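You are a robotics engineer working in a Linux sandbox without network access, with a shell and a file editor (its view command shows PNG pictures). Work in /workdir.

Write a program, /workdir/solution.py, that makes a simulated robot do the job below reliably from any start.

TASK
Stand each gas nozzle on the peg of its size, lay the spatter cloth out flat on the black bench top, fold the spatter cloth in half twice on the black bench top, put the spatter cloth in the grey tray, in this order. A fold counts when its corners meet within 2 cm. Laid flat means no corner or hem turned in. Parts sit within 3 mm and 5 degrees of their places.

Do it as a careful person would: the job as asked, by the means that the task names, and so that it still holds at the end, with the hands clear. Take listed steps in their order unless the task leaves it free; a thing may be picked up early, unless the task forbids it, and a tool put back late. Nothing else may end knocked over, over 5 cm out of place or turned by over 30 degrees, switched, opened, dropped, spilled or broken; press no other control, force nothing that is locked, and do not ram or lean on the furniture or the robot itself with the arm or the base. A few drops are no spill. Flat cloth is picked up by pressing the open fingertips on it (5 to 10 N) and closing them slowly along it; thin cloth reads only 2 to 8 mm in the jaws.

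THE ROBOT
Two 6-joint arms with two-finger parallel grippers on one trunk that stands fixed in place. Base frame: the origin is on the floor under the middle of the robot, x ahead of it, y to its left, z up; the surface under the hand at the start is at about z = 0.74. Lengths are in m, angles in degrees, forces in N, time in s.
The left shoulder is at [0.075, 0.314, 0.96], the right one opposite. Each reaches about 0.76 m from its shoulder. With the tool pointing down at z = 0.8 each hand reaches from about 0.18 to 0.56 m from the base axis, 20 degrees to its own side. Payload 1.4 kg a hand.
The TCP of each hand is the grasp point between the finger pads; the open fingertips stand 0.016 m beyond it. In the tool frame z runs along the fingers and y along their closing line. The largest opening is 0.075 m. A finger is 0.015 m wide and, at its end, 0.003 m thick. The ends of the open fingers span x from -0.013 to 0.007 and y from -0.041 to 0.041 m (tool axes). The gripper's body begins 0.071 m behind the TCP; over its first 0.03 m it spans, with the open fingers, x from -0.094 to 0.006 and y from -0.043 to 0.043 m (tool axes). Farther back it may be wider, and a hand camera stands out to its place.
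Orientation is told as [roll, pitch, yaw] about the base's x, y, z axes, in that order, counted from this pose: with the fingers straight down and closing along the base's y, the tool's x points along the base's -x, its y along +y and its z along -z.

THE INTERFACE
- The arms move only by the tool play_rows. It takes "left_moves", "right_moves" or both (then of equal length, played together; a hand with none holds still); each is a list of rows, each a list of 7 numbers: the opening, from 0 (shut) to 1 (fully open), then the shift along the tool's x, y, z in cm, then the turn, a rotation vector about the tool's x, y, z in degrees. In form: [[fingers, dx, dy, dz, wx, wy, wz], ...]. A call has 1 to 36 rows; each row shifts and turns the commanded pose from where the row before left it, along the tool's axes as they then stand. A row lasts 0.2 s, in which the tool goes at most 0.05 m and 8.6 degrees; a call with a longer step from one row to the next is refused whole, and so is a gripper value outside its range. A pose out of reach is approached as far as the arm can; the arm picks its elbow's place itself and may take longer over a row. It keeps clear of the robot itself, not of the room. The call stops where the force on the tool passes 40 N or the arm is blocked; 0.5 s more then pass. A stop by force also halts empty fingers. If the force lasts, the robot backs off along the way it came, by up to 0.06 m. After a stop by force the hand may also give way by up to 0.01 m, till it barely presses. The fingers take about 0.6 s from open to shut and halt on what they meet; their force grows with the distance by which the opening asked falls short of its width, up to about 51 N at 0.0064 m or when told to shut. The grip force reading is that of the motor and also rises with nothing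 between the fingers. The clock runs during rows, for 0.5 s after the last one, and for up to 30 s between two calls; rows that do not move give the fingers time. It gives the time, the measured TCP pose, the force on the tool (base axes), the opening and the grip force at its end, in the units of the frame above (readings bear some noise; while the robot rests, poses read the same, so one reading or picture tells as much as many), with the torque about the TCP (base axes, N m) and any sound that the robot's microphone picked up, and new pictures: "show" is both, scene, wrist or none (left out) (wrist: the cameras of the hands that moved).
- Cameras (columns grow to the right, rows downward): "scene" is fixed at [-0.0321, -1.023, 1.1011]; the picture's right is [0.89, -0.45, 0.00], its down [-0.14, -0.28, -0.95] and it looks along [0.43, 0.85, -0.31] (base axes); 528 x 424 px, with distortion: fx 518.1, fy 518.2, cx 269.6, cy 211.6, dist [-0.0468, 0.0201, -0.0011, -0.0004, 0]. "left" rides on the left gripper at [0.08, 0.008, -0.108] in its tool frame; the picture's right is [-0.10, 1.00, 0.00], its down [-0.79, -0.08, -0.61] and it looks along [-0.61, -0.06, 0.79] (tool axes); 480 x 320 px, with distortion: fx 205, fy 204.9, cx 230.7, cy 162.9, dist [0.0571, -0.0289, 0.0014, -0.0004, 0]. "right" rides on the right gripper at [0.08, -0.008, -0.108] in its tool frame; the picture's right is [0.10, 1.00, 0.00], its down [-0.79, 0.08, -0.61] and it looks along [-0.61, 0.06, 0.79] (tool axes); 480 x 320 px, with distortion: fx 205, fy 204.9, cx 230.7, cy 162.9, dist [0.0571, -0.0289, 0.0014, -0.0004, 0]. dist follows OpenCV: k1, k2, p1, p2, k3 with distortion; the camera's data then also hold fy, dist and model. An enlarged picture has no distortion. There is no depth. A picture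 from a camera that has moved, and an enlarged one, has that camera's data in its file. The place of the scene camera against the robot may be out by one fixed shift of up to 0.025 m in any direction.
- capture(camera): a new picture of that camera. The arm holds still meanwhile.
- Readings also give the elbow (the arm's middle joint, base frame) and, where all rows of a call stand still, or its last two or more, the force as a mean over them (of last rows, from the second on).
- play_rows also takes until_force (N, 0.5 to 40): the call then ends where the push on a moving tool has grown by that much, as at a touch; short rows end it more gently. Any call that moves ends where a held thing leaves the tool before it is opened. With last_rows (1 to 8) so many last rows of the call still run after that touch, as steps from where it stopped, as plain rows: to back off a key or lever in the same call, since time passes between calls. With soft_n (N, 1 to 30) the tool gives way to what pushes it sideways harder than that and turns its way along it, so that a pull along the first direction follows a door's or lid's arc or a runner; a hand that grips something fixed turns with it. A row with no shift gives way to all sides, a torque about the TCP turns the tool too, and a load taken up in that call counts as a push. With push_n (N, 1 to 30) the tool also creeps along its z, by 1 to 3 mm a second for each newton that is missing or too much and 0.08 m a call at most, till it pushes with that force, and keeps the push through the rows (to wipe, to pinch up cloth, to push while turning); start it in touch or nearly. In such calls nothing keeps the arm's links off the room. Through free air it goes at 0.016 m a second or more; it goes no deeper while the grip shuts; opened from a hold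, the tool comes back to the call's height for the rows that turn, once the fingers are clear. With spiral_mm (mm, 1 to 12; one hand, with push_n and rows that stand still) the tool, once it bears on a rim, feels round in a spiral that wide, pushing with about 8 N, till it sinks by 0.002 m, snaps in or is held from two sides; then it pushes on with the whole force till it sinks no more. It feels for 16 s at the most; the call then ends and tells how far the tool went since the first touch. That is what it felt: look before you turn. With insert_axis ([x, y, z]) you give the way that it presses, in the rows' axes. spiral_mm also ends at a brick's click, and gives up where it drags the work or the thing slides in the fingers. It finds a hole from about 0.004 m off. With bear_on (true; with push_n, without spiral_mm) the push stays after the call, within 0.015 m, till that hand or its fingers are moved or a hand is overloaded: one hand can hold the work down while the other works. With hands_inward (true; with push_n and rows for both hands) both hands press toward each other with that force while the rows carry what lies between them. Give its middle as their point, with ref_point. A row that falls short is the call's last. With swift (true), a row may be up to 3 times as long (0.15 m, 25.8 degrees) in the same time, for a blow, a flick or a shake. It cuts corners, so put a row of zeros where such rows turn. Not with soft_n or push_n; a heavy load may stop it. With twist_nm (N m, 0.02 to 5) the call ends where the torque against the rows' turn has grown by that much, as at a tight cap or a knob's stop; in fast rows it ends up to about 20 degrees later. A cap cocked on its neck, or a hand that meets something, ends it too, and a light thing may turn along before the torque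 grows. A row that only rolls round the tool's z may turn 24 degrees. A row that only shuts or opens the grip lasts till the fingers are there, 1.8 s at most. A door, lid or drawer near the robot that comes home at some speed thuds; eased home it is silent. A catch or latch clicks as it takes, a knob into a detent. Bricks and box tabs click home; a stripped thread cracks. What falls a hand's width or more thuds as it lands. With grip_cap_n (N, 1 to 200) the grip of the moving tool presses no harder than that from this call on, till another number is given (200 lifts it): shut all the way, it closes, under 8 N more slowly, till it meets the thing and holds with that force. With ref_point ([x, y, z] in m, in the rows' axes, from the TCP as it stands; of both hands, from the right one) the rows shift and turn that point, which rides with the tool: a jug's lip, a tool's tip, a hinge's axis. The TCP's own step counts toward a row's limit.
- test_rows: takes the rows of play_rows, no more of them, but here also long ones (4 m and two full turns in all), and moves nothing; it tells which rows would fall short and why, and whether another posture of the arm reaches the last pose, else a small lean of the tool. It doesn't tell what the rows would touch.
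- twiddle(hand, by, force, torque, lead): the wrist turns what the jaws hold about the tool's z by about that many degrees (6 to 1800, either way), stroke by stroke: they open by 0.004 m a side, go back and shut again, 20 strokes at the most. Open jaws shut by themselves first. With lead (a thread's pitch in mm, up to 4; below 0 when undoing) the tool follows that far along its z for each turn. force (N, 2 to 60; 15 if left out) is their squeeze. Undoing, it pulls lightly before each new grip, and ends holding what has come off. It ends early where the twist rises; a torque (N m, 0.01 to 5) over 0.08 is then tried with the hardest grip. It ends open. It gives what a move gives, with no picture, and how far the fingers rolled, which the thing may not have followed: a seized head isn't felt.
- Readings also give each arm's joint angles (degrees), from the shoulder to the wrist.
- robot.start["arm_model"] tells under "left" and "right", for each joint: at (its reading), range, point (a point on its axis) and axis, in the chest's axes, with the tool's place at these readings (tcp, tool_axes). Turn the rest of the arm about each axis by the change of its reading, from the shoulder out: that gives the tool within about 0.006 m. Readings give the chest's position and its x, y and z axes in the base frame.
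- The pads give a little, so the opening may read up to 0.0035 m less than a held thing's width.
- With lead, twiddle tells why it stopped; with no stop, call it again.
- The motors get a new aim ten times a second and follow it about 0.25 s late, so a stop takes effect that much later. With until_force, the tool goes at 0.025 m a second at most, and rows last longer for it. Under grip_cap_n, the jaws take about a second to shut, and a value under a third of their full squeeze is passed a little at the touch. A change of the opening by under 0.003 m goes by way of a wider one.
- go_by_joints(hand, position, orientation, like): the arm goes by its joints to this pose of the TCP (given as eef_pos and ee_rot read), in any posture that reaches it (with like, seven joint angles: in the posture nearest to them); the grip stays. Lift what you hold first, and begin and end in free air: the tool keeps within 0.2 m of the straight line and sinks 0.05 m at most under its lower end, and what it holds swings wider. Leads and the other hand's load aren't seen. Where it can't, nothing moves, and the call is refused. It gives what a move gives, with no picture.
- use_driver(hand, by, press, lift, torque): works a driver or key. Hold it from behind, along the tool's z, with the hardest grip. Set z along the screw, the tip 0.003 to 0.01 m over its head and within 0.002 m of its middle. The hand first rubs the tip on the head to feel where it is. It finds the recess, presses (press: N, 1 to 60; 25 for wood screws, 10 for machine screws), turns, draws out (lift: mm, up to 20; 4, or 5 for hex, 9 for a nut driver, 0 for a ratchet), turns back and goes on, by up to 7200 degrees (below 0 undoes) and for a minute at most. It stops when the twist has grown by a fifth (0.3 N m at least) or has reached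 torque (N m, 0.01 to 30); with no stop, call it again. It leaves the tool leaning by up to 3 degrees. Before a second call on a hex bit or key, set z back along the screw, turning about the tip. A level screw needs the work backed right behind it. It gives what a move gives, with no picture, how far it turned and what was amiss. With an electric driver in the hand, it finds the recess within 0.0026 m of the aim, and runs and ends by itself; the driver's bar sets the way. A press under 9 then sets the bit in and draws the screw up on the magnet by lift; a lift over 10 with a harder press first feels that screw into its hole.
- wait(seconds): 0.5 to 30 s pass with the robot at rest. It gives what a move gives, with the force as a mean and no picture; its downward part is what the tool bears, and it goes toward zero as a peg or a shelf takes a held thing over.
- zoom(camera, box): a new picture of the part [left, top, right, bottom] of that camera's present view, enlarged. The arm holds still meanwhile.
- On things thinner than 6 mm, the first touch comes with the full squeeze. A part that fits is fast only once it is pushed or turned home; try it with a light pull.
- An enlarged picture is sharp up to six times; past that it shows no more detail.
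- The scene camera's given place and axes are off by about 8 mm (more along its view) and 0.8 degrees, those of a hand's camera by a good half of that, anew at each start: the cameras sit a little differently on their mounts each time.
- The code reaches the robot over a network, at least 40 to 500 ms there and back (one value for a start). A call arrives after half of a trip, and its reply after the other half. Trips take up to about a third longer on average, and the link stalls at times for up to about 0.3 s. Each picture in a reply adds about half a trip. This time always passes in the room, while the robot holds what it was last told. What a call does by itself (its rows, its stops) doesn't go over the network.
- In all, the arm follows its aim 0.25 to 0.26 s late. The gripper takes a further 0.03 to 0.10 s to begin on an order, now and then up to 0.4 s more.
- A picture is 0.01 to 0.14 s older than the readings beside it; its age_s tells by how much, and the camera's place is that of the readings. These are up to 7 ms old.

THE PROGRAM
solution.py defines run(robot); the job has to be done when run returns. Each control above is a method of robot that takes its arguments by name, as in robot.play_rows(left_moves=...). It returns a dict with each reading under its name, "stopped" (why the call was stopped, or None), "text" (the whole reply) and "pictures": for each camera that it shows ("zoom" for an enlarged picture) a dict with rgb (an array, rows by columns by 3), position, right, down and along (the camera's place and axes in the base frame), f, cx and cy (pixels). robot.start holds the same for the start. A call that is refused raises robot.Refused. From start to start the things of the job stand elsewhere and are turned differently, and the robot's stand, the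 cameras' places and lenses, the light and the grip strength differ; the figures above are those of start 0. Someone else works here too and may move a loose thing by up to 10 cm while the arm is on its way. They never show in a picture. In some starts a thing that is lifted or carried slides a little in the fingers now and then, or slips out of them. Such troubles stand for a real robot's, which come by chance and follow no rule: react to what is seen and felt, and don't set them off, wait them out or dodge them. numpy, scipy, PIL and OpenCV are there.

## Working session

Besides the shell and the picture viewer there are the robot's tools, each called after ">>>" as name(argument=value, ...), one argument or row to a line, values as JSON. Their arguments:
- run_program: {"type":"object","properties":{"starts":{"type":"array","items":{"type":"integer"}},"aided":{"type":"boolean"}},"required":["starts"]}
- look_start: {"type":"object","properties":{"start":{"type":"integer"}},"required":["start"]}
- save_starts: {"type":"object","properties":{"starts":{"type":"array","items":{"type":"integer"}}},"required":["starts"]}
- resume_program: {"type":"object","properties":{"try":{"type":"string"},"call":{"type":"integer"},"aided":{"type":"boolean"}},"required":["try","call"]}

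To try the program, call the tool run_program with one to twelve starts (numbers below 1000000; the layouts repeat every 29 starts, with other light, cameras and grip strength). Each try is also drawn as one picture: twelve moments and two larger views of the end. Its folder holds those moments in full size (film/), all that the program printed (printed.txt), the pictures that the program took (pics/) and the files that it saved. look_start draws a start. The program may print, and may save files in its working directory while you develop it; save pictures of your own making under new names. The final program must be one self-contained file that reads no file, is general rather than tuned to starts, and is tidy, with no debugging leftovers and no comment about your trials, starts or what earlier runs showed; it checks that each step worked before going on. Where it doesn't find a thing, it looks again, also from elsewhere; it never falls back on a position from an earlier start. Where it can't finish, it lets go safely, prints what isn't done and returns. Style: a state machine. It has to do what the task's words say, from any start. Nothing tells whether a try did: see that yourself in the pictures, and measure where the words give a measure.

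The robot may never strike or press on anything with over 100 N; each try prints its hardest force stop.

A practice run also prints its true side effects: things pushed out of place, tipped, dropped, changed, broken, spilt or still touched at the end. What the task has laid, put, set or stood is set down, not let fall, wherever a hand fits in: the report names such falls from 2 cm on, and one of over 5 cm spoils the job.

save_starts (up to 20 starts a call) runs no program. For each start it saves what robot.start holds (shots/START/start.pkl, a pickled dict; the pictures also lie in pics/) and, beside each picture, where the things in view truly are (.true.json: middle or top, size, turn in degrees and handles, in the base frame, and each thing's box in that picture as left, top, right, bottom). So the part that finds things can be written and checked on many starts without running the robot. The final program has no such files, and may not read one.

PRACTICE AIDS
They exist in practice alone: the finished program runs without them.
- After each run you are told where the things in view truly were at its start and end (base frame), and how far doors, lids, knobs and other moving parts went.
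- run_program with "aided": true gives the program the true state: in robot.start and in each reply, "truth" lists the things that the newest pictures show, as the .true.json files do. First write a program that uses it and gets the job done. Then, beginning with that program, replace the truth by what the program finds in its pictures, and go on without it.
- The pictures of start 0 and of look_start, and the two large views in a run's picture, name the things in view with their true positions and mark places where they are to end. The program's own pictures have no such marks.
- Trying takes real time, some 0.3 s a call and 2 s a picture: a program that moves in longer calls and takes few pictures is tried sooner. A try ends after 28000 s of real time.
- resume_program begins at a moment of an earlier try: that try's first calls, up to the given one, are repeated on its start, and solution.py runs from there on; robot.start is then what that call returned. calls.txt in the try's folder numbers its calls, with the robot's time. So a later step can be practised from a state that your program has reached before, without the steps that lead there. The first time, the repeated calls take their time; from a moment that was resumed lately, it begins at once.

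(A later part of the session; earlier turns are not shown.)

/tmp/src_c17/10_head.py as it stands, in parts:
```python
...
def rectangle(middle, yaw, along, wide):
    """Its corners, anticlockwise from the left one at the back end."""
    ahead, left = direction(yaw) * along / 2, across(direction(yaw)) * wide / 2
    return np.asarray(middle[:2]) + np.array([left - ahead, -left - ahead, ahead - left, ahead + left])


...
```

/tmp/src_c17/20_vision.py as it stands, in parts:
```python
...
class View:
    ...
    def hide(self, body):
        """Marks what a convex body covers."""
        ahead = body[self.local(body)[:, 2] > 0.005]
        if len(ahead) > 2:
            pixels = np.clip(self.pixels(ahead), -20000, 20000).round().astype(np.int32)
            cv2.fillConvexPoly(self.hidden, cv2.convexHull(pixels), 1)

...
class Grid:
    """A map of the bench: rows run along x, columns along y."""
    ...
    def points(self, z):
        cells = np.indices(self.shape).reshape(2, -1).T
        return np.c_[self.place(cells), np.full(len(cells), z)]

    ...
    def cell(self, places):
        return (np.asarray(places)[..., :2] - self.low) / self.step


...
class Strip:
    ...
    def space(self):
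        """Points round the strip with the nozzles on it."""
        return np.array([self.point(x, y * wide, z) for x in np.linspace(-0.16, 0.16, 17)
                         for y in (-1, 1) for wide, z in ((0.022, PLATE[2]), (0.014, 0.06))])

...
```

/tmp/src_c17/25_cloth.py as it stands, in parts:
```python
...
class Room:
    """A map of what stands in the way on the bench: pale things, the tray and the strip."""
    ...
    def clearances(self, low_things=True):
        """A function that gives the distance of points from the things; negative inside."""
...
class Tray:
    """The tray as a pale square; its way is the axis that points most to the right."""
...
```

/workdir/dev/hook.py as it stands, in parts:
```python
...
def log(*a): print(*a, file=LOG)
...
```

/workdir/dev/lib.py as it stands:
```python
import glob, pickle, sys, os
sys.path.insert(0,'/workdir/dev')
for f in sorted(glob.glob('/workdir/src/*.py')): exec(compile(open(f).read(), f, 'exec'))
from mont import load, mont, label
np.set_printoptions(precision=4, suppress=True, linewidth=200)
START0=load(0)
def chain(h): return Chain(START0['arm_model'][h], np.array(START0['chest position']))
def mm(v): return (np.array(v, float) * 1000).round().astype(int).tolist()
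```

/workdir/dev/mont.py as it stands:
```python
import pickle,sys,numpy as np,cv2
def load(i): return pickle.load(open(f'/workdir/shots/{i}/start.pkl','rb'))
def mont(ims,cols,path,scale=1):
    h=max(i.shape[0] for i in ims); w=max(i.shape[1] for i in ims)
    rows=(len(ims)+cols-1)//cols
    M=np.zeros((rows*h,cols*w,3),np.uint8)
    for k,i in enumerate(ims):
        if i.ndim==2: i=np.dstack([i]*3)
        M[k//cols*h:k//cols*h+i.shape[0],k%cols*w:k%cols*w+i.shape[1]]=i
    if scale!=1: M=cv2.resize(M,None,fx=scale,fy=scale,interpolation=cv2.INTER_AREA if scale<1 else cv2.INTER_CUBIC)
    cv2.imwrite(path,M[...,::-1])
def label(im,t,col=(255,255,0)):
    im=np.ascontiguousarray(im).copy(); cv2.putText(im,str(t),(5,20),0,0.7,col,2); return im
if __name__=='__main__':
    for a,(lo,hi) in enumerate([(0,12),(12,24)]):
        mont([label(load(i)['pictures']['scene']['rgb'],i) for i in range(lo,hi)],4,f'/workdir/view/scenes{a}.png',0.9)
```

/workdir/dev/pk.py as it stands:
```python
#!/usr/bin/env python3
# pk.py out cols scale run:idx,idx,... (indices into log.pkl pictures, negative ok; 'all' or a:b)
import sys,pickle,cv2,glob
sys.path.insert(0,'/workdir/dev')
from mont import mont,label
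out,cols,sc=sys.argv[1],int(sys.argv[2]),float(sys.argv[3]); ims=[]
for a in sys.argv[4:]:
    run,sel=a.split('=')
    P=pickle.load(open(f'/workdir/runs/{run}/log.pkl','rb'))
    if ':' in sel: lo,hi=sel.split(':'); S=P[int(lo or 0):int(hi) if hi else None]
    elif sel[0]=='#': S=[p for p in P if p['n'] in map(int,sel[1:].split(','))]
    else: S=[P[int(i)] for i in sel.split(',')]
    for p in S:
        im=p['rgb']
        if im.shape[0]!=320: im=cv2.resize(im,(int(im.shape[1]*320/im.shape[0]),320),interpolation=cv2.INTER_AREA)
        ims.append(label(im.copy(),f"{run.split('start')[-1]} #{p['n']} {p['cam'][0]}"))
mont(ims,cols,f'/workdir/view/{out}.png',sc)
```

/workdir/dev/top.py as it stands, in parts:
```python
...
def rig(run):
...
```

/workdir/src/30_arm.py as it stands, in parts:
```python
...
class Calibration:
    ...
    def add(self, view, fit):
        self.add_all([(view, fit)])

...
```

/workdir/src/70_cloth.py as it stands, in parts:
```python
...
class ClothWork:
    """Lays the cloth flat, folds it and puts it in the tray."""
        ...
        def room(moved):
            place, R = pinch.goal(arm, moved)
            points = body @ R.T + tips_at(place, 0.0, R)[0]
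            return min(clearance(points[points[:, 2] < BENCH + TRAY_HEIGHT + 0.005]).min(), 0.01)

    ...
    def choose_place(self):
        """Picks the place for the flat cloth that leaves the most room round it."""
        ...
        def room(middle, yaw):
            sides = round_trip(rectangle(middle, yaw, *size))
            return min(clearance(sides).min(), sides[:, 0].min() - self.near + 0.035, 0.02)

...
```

View /workdir/view/a.png

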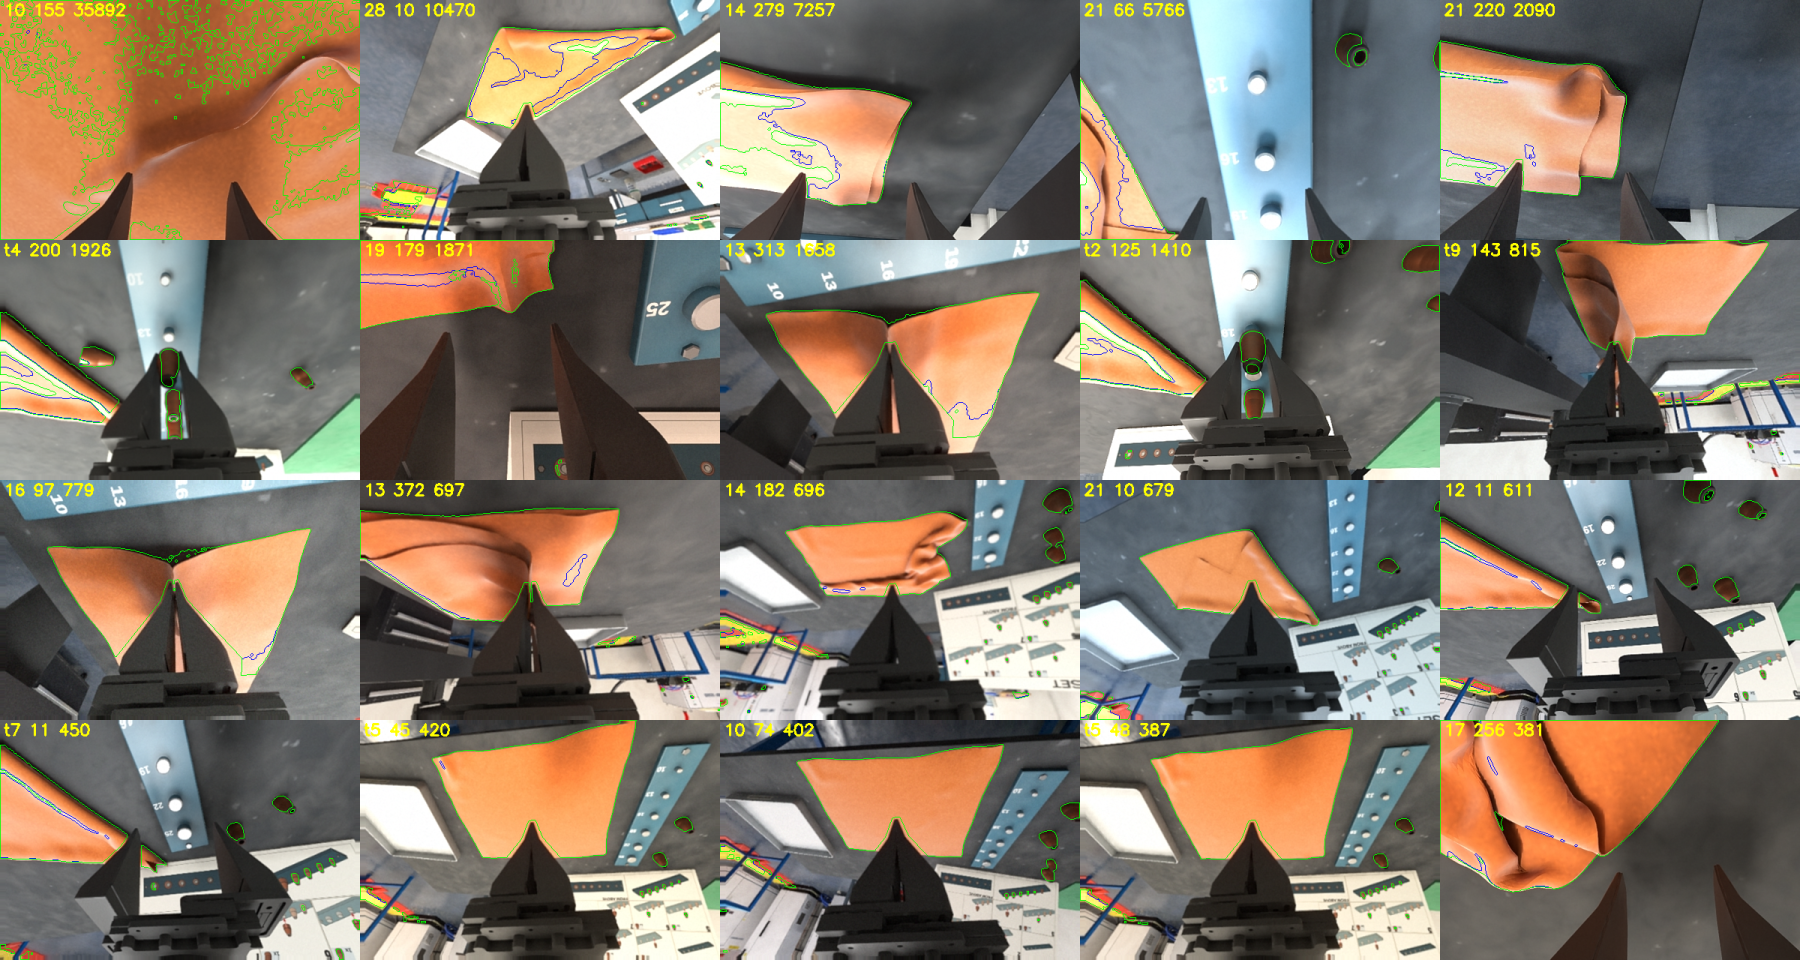

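```bash
cd /workdir; for k in 7 22 26; do awk '/^#[0-9]+ n L/{buf=""} {buf=buf"\n"$0} /^#[0-9]+ f1 /{print buf; exit}' runs/088_start$k/log.txt | grep -E "'left_moves': (2[0-9]|9|10|11|12), 'right" | tail -3 | sed -E 's/F\[[^]]*\]//g' | cut -c1-200; done
cat > /tmp/t10.py <<'P'
import sys; sys.argv=['x']; __name__='t'
exec(open('/workdir/dev/top.py').read())
def cast(rgb):
    red, green, blue = cv2.split(cv2.GaussianBlur(rgb.astype(np.float32), (0, 0), 0.8))
    warmth = (red - blue) / (red + blue + 20); light=np.log(red + green + blue + 30)
    grey = (np.abs(warmth) < 0.2) & (light < 6.1)
    return np.median(warmth[grey]) if grey.sum()>2000 else 0
for run in sorted(glob.glob('/workdir/runs/088_*')):
    P=pickle.load(open(run+'/log.pkl','rb')); out=[]
    for h in ('left','right'):
        c=np.array([cast(p['rgb']) for p in P if p['cam']==h]); out.append(mm([c[0],*np.percentile(c-c[0],[0,25,50,75,100])]))
    print(run[-2:],out)
# the choice of the place
ims=[]
for k in (7,22,26,17):
    P,view,arms,strip=rig(f'088_start{k}'); room=Room(strip)
    for p in P:
        if p['cam']=='scene' or p['box'] is not None or p['n']>(170 if k==17 else 200): continue
        if p['state'][p['cam']+'_eef_pos'][2]>.97:
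            v=view(p); v.hide(strip.space()); room.add(v)
            if p['cam']=='right': room.tray=Tray(v)
    w=ClothWork(arms['left'],arms['right'],room); w.choose_place(); print(k,strip.p,w.near,w.middle,w.depth)
    g=Grid((.1,-.7),(.9,.5),.003); c=room.clearances()(g.points(0)[:,:2]).reshape(g.shape)
    im=np.clip(128+c*2000,0,255).astype(np.uint8); im=np.dstack([im]*3); im[c<0,0]=200
    cv2.polylines(im,[g.cell(rectangle((w.near+.16,w.middle),0,.32,.44))[:,::-1].round().astype(np.int32)],True,(0,255,0))
    ims.append(label(np.ascontiguousarray(im[::-1,::-1]),str(k)))
mont(ims,4,'/workdir/view/a.png',1)
P
python /tmp/t10.py
```

```text
#195 t=343.1 play_rows {'left_moves': 12, 'right_moves': 12} | l [0.3693, 0.1415, 0.7573] [-0.4, 0.0, -92.3]  w0.0029 12.0 | r [0.3548, -0.2558, 0.7551] [2.4, 0.1, 90.2]  w0.0029 13.5
#201 t=351.2 play_rows {'left_moves': 11, 'right_moves': 11} | l [0.5192, 0.1541, 0.9443] [9.7, 0.2, -90.3]  w0.0029 12.4 | r [0.5185, -0.2482, 0.9568] [-9.1, -0.6, 90.1]  w0.0029 12.9
#202 t=356.6 play_rows {'left_moves': 24, 'right_moves': 24} | l [0.2822, 0.1533, 0.7714] [25.9, -0.5, -90.7]  w0.0029 11.6 | r [0.2722, -0.2504, 0.7628] [-22.7, 0.3, 90.5]  w0.0029 13.0
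#206 t=341.0 play_rows {'left_moves': 12, 'right_moves': 12} | l [0.346, 0.212, 0.7558] [-2.7, 0.2, -87.0]  w0.0447 0.0 | r [0.3757, -0.1833, 0.7569] [-0.9, -3.1, 91.5]  w0.045 0.1
#220 t=363.1 play_rows {'left_moves': 11, 'right_moves': 11} | l [0.519, 0.2225, 0.95] [8.1, -0.3, -88.2]  w0.0021 52.8 | r [0.524, -0.1785, 0.956] [-11.2, -3.7, 89.8]  w0.0023 53.3
#221 t=368.6 play_rows {'left_moves': 24, 'right_moves': 24} | l [0.2802, 0.2216, 0.767] [23.2, 0.1, -89.2]  w0.0021 53.0 | r [0.2844, -0.175, 0.7673] [-25.3, -4.7, 89.5]  w0.0023 53.1
#240 t=450.1 play_rows {'left_moves': 12, 'right_moves': 12} | l [0.3665, 0.1221, 0.7578] [-0.1, 0.9, -88.3]  w0.0454 0.2 | r [0.3814, -0.2758, 0.7593] [-3.4, 0.5, 94.7]  w0.0449 0.1
#252 t=471.9 play_rows {'left_moves': 9, 'right_moves': 9} | l [0.5195, 0.135, 0.9562] [10.2, 0.9, -91.4]  w0.0023 54.5 | r [0.5258, -0.2673, 0.961] [-14.5, 0.5, 93.9]  w0.0023 53.8
#253 t=477.6 play_rows {'left_moves': 24, 'right_moves': 24} | l [0.277, 0.1315, 0.7685] [24.3, 0.1, -91.5]  w0.0023 54.0 | r [0.2861, -0.2698, 0.7689] [-28.1, 0.2, 93.7]  w0.0023 53.7
13 [[33, -4, -2, 0, 1, 85], [38, -6, -2, 0, 2, 11]]
14 [[-5, -3, -1, 0, 4, 14], [-12, -5, -4, -1, 3, 19]]
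15 [[12, -7, 1, 2, 3, 112], [0, -7, -2, 0, 1, 8]]
16 [[-8, -8, -1, -1, 5, 10], [49, -4, -3, 0, 2, 6]]
17 [[48, -3, 0, 1, 3, 6], [8, -12, -4, -2, 0, 3]]
19 [[80, -2, -1, 1, 1, 18], [-56, -5, -2, 0, 1, 4]]
21 [[-97, -5, -1, 0, 4, 100], [-67, -9, -3, -1, 3, 17]]
22 [[-36, -4, 0, 1, 4, 70], [-33, -7, -3, -1, 3, 15]]
26 [[12, -7, 1, 2, 5, 16], [36, -4, -1, 0, 3, 15]]
28 [[38, -17, -13, -12, -11, 0], [30, -7, -4, -2, -1, 0]]
t7 [[-13, -5, 0, 3, 6, 43], [0, -5, -2, -2, 2, 8]]
t9 [[-35, -14, 0, 1, 7, 14], [-9, -6, -1, 2, 4, 16]]
7 [0.3716 0.2102 0.74  ] 0.225 -0.045839307959624265 0.3
22 [0.3705 0.3048 0.74  ] 0.225 0.012837228849103377 0.35000000000000003
26 [0.3699 0.2111 0.74  ] 0.225 -0.06893705390441265 0.35000000000000003
17 [0.4146 0.2094 0.74  ] 0.24207417404903703 -0.07060757363458603 0.35000000000000003
```

View /workdir/view/a.png

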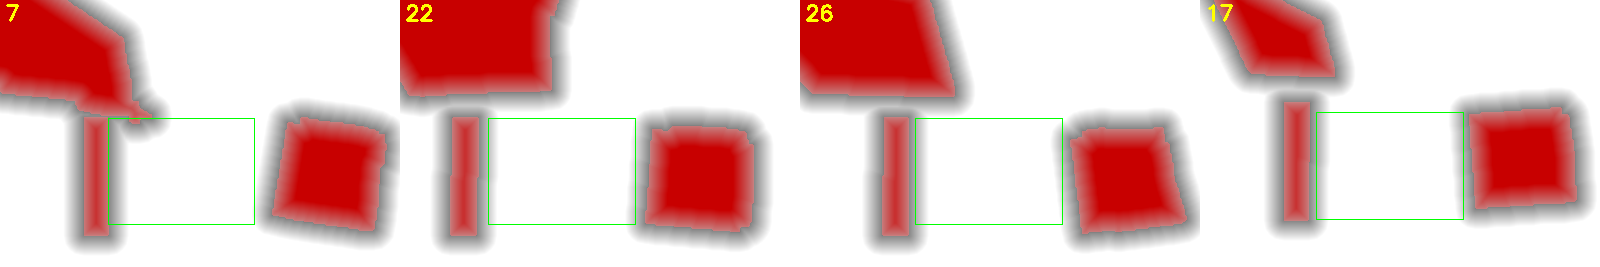

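```bash
cd /workdir; for r in runs/0{79,82,84}_*; do echo "${r#runs/} $(grep -E "put_in|^#[0-9]+ tray" $r/printed.txt | sed -E 's/M[0-9]+ \[.*\] //; s/s\[.*\]b[0-9]*//' | tr '\n' '|' | cut -c1-200)"; done | grep put_in
show(){ awk -v a=$2 -v b=$3 -F'[# ]' '/^#[0-9]+ t=/{if($2>=a&&$2<=b)print}' runs/088_start$1/log.txt | grep play_rows | sed -E "s/t=[0-9.]* play_rows \{'right_moves'://" | cut -c1-120; echo; }
show 7 311 321; show 7 364 372; show 9 216 225; show 9 272 282; show 13 427 436
python dev/pk.py a 5 .8 '088_start7=#311,321,364,372,426' '088_start9=#214,215,216,225,271,272,282' '088_start14=#374,426' '088_start13=#436' '088_start26=#372' '088_start22=#398'
```

```text
079_start1 #247 q  put_in|#268 tray out126 seen121 11.5|
079_start10 #208 q  put_in|#227 tray out101 seen116 12.9|
079_start24 #225 q  put_in|#243 tray out101 seen122 11.9|
079_start5 #172 q  put_in|#192 tray out98 seen129 6.8|
079_start6 #214 q  put_in|#235 tray out109 seen139 3.3|
082_start0 #407 q  put_in|#435 tray out98 done5 11.6|
082_start1 #349 q  put_in|#377 tray out100 done5 11.5|
084_start13 #432 q  put_in|#460 tray out97 done5 13.9|
084_start3 #257 q  put_in|#285 tray out102 done5 13.9|
084_start5 #194 q  put_in|put_in_tray: the fingers do not hold all layers of the cloth|#244 q  put_in 3.4|put_in_tray: the fingers do not hold all layers of the cloth|
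#311  1} | r [0.4071, -0.2745, 0.7733] [6.3, 2.0, -10.8] F[0.5, -0.3, 0.7] w0.0583 0.1
#312  12} | r [0.406, -0.2754, 0.7584] [6.1, 1.8, -11.1] F[-0.6, -0.4, 10.4] w0.0583 0.1
#313  3} | r [0.406, -0.275, 0.7583] [5.8, 1.8, -11.1] F[0.3, 0.6, 9.6] w0.0583 0.1
#314  3} | r [0.406, -0.2743, 0.7579] [5.1, 1.8, -11.2] F[-0.2, 0.5, 10.4] w0.0583 0.2
#315  3} | r [0.4062, -0.2751, 0.7577] [4.6, 1.8, -11.3] F[-1.2, 0.0, 10.4] w0.0583 0.0
#316  3} | r [0.4061, -0.2746, 0.7575] [3.9, 1.8, -11.1] F[-0.7, 0.9, 8.4] w0.0583 0.0
#317  3} | r [0.4063, -0.2744, 0.757] [3.6, 1.8, -11.2] F[-1.0, -0.7, 8.0] w0.0583 0.1
#318  3} | r [0.4064, -0.2741, 0.7566] [2.8, 1.9, -11.2] F[-1.2, -0.7, 9.7] w0.0583 0.1
#319  15} | r [0.4105, -0.2565, 0.7576] [6.6, 2.0, -11.1] F[-0.9, -2.9, 11.6] w0.0065 20.9
#320  3} | r [0.4093, -0.2518, 0.7597] [6.9, 2.6, -11.4] F[-0.4, -0.4, 2.9] w0.004 54.8

#364  1} | r [0.3863, -0.2595, 0.7719] [5.6, 2.0, -9.4] F[-0.7, 0.2, 0.3] w0.0576 0.0
#365  12} | r [0.3871, -0.2629, 0.7576] [5.0, 2.1, -9.4] F[-1.6, -0.1, 11.8] w0.0572 0.0
#366  3} | r [0.3872, -0.262, 0.7572] [4.3, 2.2, -9.2] F[-0.9, 0.6, 9.9] w0.0572 0.0
#367  3} | r [0.3872, -0.2624, 0.7568] [3.7, 2.2, -9.3] F[-2.4, 0.6, 13.3] w0.0572 0.0
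#368  3} | r [0.3868, -0.262, 0.7567] [3.3, 2.1, -9.2] F[-1.8, 0.9, 14.2] w0.0572 0.0
#369  3} | r [0.3868, -0.2617, 0.7566] [2.9, 2.0, -9.3] F[0.1, 0.0, 14.2] w0.0572 0.0
#370  15} | r [0.3908, -0.2463, 0.7573] [3.5, 2.1, -9.2] F[-0.6, -3.1, 15.6] w0.004 55.1
#371  3} | r [0.3908, -0.2424, 0.7583] [3.9, 2.2, -9.2] F[0.4, -1.1, 3.6] w0.004 55.0

#216  3} | r [0.5682, -0.1772, 0.7573] [7.2, -14.6, -16.7] F[-2.4, -0.9, 9.3] w0.0576 0.1
#217  3} | r [0.5683, -0.1771, 0.757] [6.4, -14.6, -16.5] F[-2.7, -0.8, 8.3] w0.0576 0.0
#218  3} | r [0.5684, -0.1771, 0.7568] [5.8, -14.8, -16.3] F[-1.2, -0.3, 8.4] w0.0576 0.1
#219  3} | r [0.5685, -0.1769, 0.7565] [5.1, -14.6, -16.1] F[-1.5, 0.2, 7.9] w0.0576 0.1
#220  3} | r [0.5682, -0.1771, 0.756] [4.4, -14.6, -15.9] F[-0.5, 0.9, 10.2] w0.0576 0.0
#221  3} | r [0.568, -0.1769, 0.7558] [3.8, -14.5, -15.6] F[-2.0, -1.3, 8.8] w0.0576 0.1
#222  3} | r [0.5681, -0.1769, 0.7557] [3.2, -14.8, -15.5] F[-1.7, 0.0, 10.2] w0.0576 0.1
#223  15} | r [0.5743, -0.1609, 0.7553] [6.9, -14.0, -17.0] F[-1.7, -2.4, 10.9] w0.004 57.6
#224  3} | r [0.5797, -0.1562, 0.7591] [8.3, -14.8, -17.6] F[-0.2, -0.5, 2.1] w0.0036 58.5

#272  12} | r [0.544, -0.1613, 0.7572] [5.5, -6.9, -26.8] F[1.7, -0.2, 13.7] w0.0576 0.0
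#273  3} | r [0.5443, -0.1625, 0.7571] [5.2, -6.8, -26.9] F[0.4, 1.0, 13.9] w0.0576 0.0
#274  3} | r [0.5442, -0.1616, 0.7571] [4.4, -6.7, -26.6] F[-2.0, 0.4, 13.4] w0.0576 0.1
#275  3} | r [0.5442, -0.1612, 0.7568] [3.7, -6.9, -26.5] F[-2.0, 0.1, 13.3] w0.0576 0.1
#276  3} | r [0.5442, -0.1614, 0.7567] [3.5, -7.0, -26.5] F[-1.3, -0.2, 13.8] w0.0576 0.1
#277  3} | r [0.5444, -0.1614, 0.7566] [2.9, -6.7, -26.4] F[-1.6, 0.7, 12.9] w0.0576 0.2
#278  3} | r [0.5449, -0.1612, 0.7562] [1.9, -6.9, -26.5] F[-1.2, 1.6, 13.1] w0.0576 0.1
#279  3} | r [0.5449, -0.1611, 0.7561] [1.5, -7.1, -26.3] F[-0.9, -0.5, 13.5] w0.0576 0.1
#280  15} | r [0.5511, -0.1493, 0.7566] [2.1, -5.5, -26.9] F[-2.8, -2.6, 13.2] w0.0112 54.2
#281  3} | r [0.5559, -0.1421, 0.7583] [3.7, -6.4, -26.8] F[-2.8, -1.5, 2.1] w0.0104 51.1

#427  3} | r [0.4733, -0.0652, 0.7592] [7.0, 0.9, -12.0] F[0.1, 0.2, 9.5] w0.0574 0.1
#428  3} | r [0.473, -0.0645, 0.7589] [6.5, 0.8, -12.0] F[-1.0, 0.0, 11.2] w0.0574 0.0
#429  3} | r [0.473, -0.0644, 0.7587] [6.1, 0.5, -12.0] F[-1.4, 0.0, 11.5] w0.0574 0.0
#430  3} | r [0.4731, -0.0643, 0.7584] [5.5, 0.7, -11.9] F[-1.0, -0.3, 10.0] w0.0574 0.1
#431  3} | r [0.4728, -0.0638, 0.7581] [5.0, 0.7, -11.8] F[-2.1, -1.0, 11.0] w0.0574 0.0
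#432  3} | r [0.473, -0.0635, 0.7578] [3.9, 0.5, -11.9] F[1.0, 0.0, 9.8] w0.0574 0.1
#433  3} | r [0.473, -0.0636, 0.7576] [3.5, 0.6, -11.8] F[-1.8, -0.1, 9.6] w0.0574 0.0
#434  15} | r [0.4748, -0.0522, 0.7579] [5.8, 1.5, -11.7] F[-3.2, -3.4, 10.7] w0.0141 48.6
#435  3} | r [0.4768, -0.0443, 0.7605] [7.6, 1.2, -11.7] F[2.6, 1.0, 1.7] w0.0138 46.3
```

View /workdir/view/a.png

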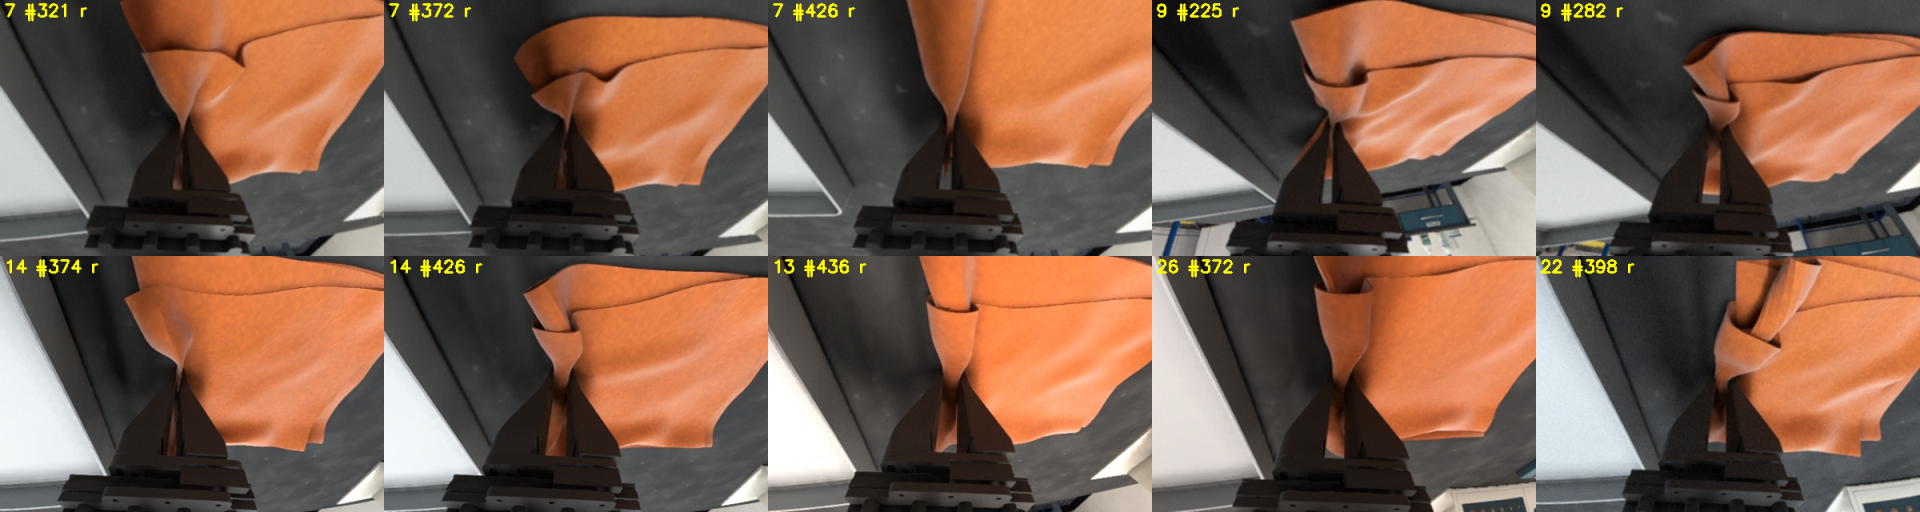

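```bash
cd /workdir; sed -n 1,175p src/60_nozzles.py; grep -n "def nozzle_height" -A4 src/20_vision.py; grep -n "def gripper_bodies" -A22 src/20_vision.py; grep -n "def space" -A6 src/20_vision.py
```

```text
# ---------------------------------------------------------------- standing the nozzles

def upright_grasp(size, foot, R):
    """The TCP that holds the round foot of an upright nozzle just behind the fingertips."""
    height = nozzle_height(size) / 4 + 0.0025 + 0.005 * length(R[:2, 2])
    return foot + UP * height - R[:, 2] * (TIP - 0.006)


def lying_grasp(nozzle, forward, tilt):
    """The pose that holds a lying nozzle across its foot; the hand faces the foot or, with -1, the mouth."""
    R = pointing(heading(-forward * nozzle.axis), tilt)
    middle = nozzle.p + nozzle.axis * 0.36 * nozzle_height(nozzle.size)
    p = middle - R[:, 2] * (TIP - 0.005)
    lowest = p[2] + R[2, 2] * TIP - 0.007 * abs(R[2, 0])
    return p + UP * max(0.0, middle[2] - nozzle_radius(nozzle.size) + 0.0045 - lowest), R


def nozzle_opening(size, room):
    return 2 * (nozzle_radius(size) + room)


class NozzleWork:
    """Finds the nozzles and stands them on their pegs with one hand."""

    # along and across the strip, the hand's yaw
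    LOOKS = [(-0.09, 0.15, 0), (0.07, 0.17, 60), (0.04, 0.15, -60), (-0.16, 0.26, 45),
             (0.0, 0.33, 60), (0.0, -0.08, -50), (-0.2, 0.02, 0), (0.14, 0.0, 0), (-0.05, 0.0, 80),
             (-0.05, 0.0, -80), (-0.14, -0.16, -40), (0.15, 0.35, 30), (-0.1, 0.45, 70)]
    HOVER = 0.075
    ROOMY = 0.008

    def __init__(self, arm, strip, room):
        self.arm, self.strip, self.room = arm, strip, room
        self.loose, self.seated = {}, set()
        self.clearance = self.origin = None
        self.looks = itertools.cycle(self.LOOKS)

    # ---- looking

    def look(self, around=None, margin=0.0):
        """A picture in which the nozzles on their pegs are covered."""
        view = self.arm.look(around, margin)
        for size in self.seated:
            view.hide(nozzle_rings(size)[0] * [1.3, 1.3, 1.1] + self.strip.seat(size))
        return view

    def search(self):
        """Looks round until every nozzle is accounted for."""
        for _ in self.LOOKS:
            if len(self.loose) + len(self.seated) == len(SIZES):
                break
            x, y, yaw = next(self.looks)
            pose = self.arm.viewpoint(self.strip.point(x, y), 0.3, yaw)
            if pose is None:
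                continue
            self.arm.travel(*pose, grip=1.0)
            view = self.look()
            self.room.add(view)
            self.clearance = self.room.clearances(low_things=False)
            for place in (patch.place for patch in brown_patches(view)):
                known = any(length((place - other.centre)[:2]) < 0.02 for other in self.loose.values())
                if not known and self.clearance([place])[0] > -0.01:
                    self.enter(self.identify(place))
        self.looks = itertools.cycle(self.LOOKS) if self.loose else self.looks

    def enter(self, nozzle):
        if nozzle is None or nozzle.size in self.seated:
            return
        if nozzle.upright and length(nozzle.p - self.strip.seat(nozzle.size)) < 0.007:
            self.seated.add(nozzle.size)
            self.loose.pop(nozzle.size, None)
        else:
            self.loose[nozzle.size] = nozzle

    def identify(self, place, margin=0.04, upright=False):
        """The nozzle that an enlarged picture shows near this place, or None."""
        for margin, within in ((margin, 0.025), (0.07, 0.045), (margin + 0.01, 0.025)):
            view = self.look([at(place, BENCH + 0.02)], margin)
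            patch = min(brown_patches(view), key=lambda patch: length((patch.place - place)[:2]), default=None)
            if patch is None or length((patch.place - place)[:2]) > within:
                continue
            place = patch.place
            if patch.whole and margin < 0.07:
                floor = BENCH + PLATE[2] if self.strip.covers(place) else FLOOR
                starts = place, likeness(view, patch, 19, UP, floor)[1]
                nozzle = max((standing_nozzle(view, start, floor) for start in starts), key=lambda fit: fit.worth)
                if not (upright and nozzle.share > 0.7):
                    fallen = fallen_nozzle(view, patch, floor, self.strip.covers(place, 0.02))
                    nozzle = fallen if fallen.worth > 1.5 * nozzle.worth else nozzle
                if nozzle.fits:
                    return nozzle
        return None

    # ---- planning

    def gap(self, size, p, R, room):
        """How clear of everything but this nozzle and its peg the open gripper stays at a pose."""
        body = gripper_points(nozzle_opening(size, room))
        points = body @ R.T + p
        heights = points[:, 2] - BENCH
        gaps = [0.012, (self.clearance(points) + 0.2 * heights).min() - 0.01,
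                heights[body[:, 2] < -0.05].min(),
                np.maximum(points[:, 0] - STAND[0], points[:, 2] - STAND[1]).min() + 0.008]
        if not self.strip.covers(p + R[:, 2] * 0.01):
            beside = np.abs((points - self.strip.p) @ self.strip.R) - PLATE * [0.5, 0.5, 1]
            gaps.append(beside.max(1).min())
        rods = [(other.p, other.axis, nozzle_radius(other.size), nozzle_height(other.size))
                for other in self.loose.values() if other.size != size]
        rods += [(self.strip.seat(other), UP, nozzle_radius(other), nozzle_height(other))
                 if other in self.seated else (self.strip.seat(other), UP, other / 2000, PEG_HEIGHT)
                 for other in SIZES if other != size]
        for foot, axis, radius, height in rods:
            along = (points - foot) @ axis
            beside = np.linalg.norm(np.cross(points - foot, axis), axis=1) - radius
            gaps.append(np.max([beside, along - height, -along], axis=0).min())
        return min(gaps)

    def way_out(self, R):
        """The way in which the hand comes and goes; leant back, it has to follow its fingers."""
        return UP if R[2, 0] <= 0 else -R[:, 2]

    def reaches(self, p, R):
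        return self.arm.reaches(p, R) and self.arm.reaches(p + self.way_out(R) * self.HOVER, R)

    def best_yaw(self, size, foot, tilt, room, liked):
        """The yaw that keeps the hand clearest of other things there, with that clearance."""
        outward, options = heading(foot - self.arm.chain.shoulder), []
        for yaw in outward + np.arange(-100, 101, 10):
            R = pointing(yaw, tilt)
            gap = self.gap(size, upright_grasp(size, foot, R), R, room)
            options.append((gap - abs(yaw - liked) * 3e-5, yaw))
        for gap, yaw in sorted(options, reverse=True):
            R = pointing(yaw, tilt)
            if self.reaches(upright_grasp(size, foot, R), R):
                return gap, yaw
        return -np.inf, outward

    def plan(self, nozzle):
        """The worth of the best way to move an upright nozzle, and the hand's axes at both ends."""
        seat, plans = self.strip.seat(nozzle.size), [(-np.inf, None, None)]
        for tilt in (0, 10, 20, 28, 35, 41, 46, 49):
            put_gap, put_yaw = self.best_yaw(nozzle.size, seat, tilt, 0.005, 0)
            if put_gap > -np.inf:
                gap, yaw = self.best_yaw(nozzle.size, nozzle.p, tilt, 0.008, put_yaw)
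                plans.append((min(gap, put_gap, self.ROOMY), pointing(yaw, tilt), pointing(put_yaw, tilt)))
                if plans[-1][0] >= self.ROOMY:
                    break
        return max(plans, key=lambda plan: plan[0])

    def choose(self):
        """The largest upright nozzle that can be taken freely, else the one with the most room."""
        options = [(-np.inf, None, None, None)]
        for size in sorted(self.loose, reverse=True):
            if self.loose[size].upright:
                options.append((*self.plan(self.loose[size]), self.loose[size]))
                if options[-1][0] >= self.ROOMY:
                    break
        return max(options, key=lambda option: option[0])

    def lying_grasps(self, nozzle):
        """The gap, the hand's facing and its tilt for each grasp in reach."""
        grasps = []
        for forward, tilt in itertools.product((1, -1), (-38, -32, -20, 0, 15, 28, 36, 41, 45)):
            pose = lying_grasp(nozzle, forward, tilt)
            if self.reaches(*pose):
                grasps.append((self.gap(nozzle.size, *pose, 0.006), forward, tilt))
        return grasps

    def settings(self, nozzle, grasp, tilt):
        """Free poses with this tilt that set the held nozzle down, each with the nozzle as it then is."""
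        foot, axis = grasp[1].T @ (nozzle.p - grasp[0]), grasp[1].T @ nozzle.axis
        places = [self.strip.point(x, y) for x in (-0.04, 0.02, -0.1, 0.08) for y in (0.14, 0.2, 0.1)]
        others = [other.centre for other in self.loose.values() if other.size != nozzle.size]
320:def nozzle_height(size):
321-    return 0.024 + 0.0009 * size
322-
323-
324-def nozzle_rings(size):
233:def gripper_bodies(opening):
234-    """Convex pieces that cover the fingers and the gripper's body (tool axes)."""
235-    lower = np.array([[0.007, 0, 0.016], [0.007, 0.003, 0.016], [-0.007, 0, 0.016],
236-                      [0.007, 0.008, -0.012], [-0.028, 0, -0.012], [-0.028, 0.004, -0.012]])
237-    upper = np.array([[0.008, 0, -0.06], [0.008, 0.029, -0.06], [-0.075, 0, -0.06],
238-                      [-0.075, 0.012, -0.06], [0.006, 0.022, -0.08], [-0.09, 0, -0.075]])
239-    pieces = [lower, np.vstack([lower[3:], [[0.007, 0, -0.012]], upper])]
240-    body = np.array([[x, y, z] for x in (-0.094, 0.008) for y in (-0.05, 0.05)
241-                     for z in (-0.068, -0.1)])
242-    return [(piece + [0, opening / 2, 0]) * [1, side, 1]
243-            for piece in pieces for side in (-1, 1)] + [body]
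244-
245-
246-def gripper_points(opening):
247-    """Points all through the fingers, the gripper's body and its camera (tool axes)."""
248-    camera = np.array([[x, y, z] for x in (0.03, 0.105) for y in (-0.03, 0.03)
249-                       for z in (-0.09, -0.135)])
250-    return np.vstack([np.linspace(body[:, None], body[None], 7).reshape(-1, 3)
251-                      for body in gripper_bodies(opening) + [camera]])
252-
253-
254-# ---------------------------------------------------------------- the peg strip
255-
276:    def space(self):
277-        """Points round the strip with the nozzles on it."""
278-        return np.array([self.point(x, y * wide, z) for x in np.linspace(-0.16, 0.16, 17)
279-                         for y in (-1, 1) for wide, z in ((0.022, PLATE[2]), (0.014, 0.06))])
280-
281-    def covers(self, point, margin=0.0):
282-        return bool((np.abs((point - self.p) @ self.R)[:2] < PLATE[:2] / 2 + margin).all())
```

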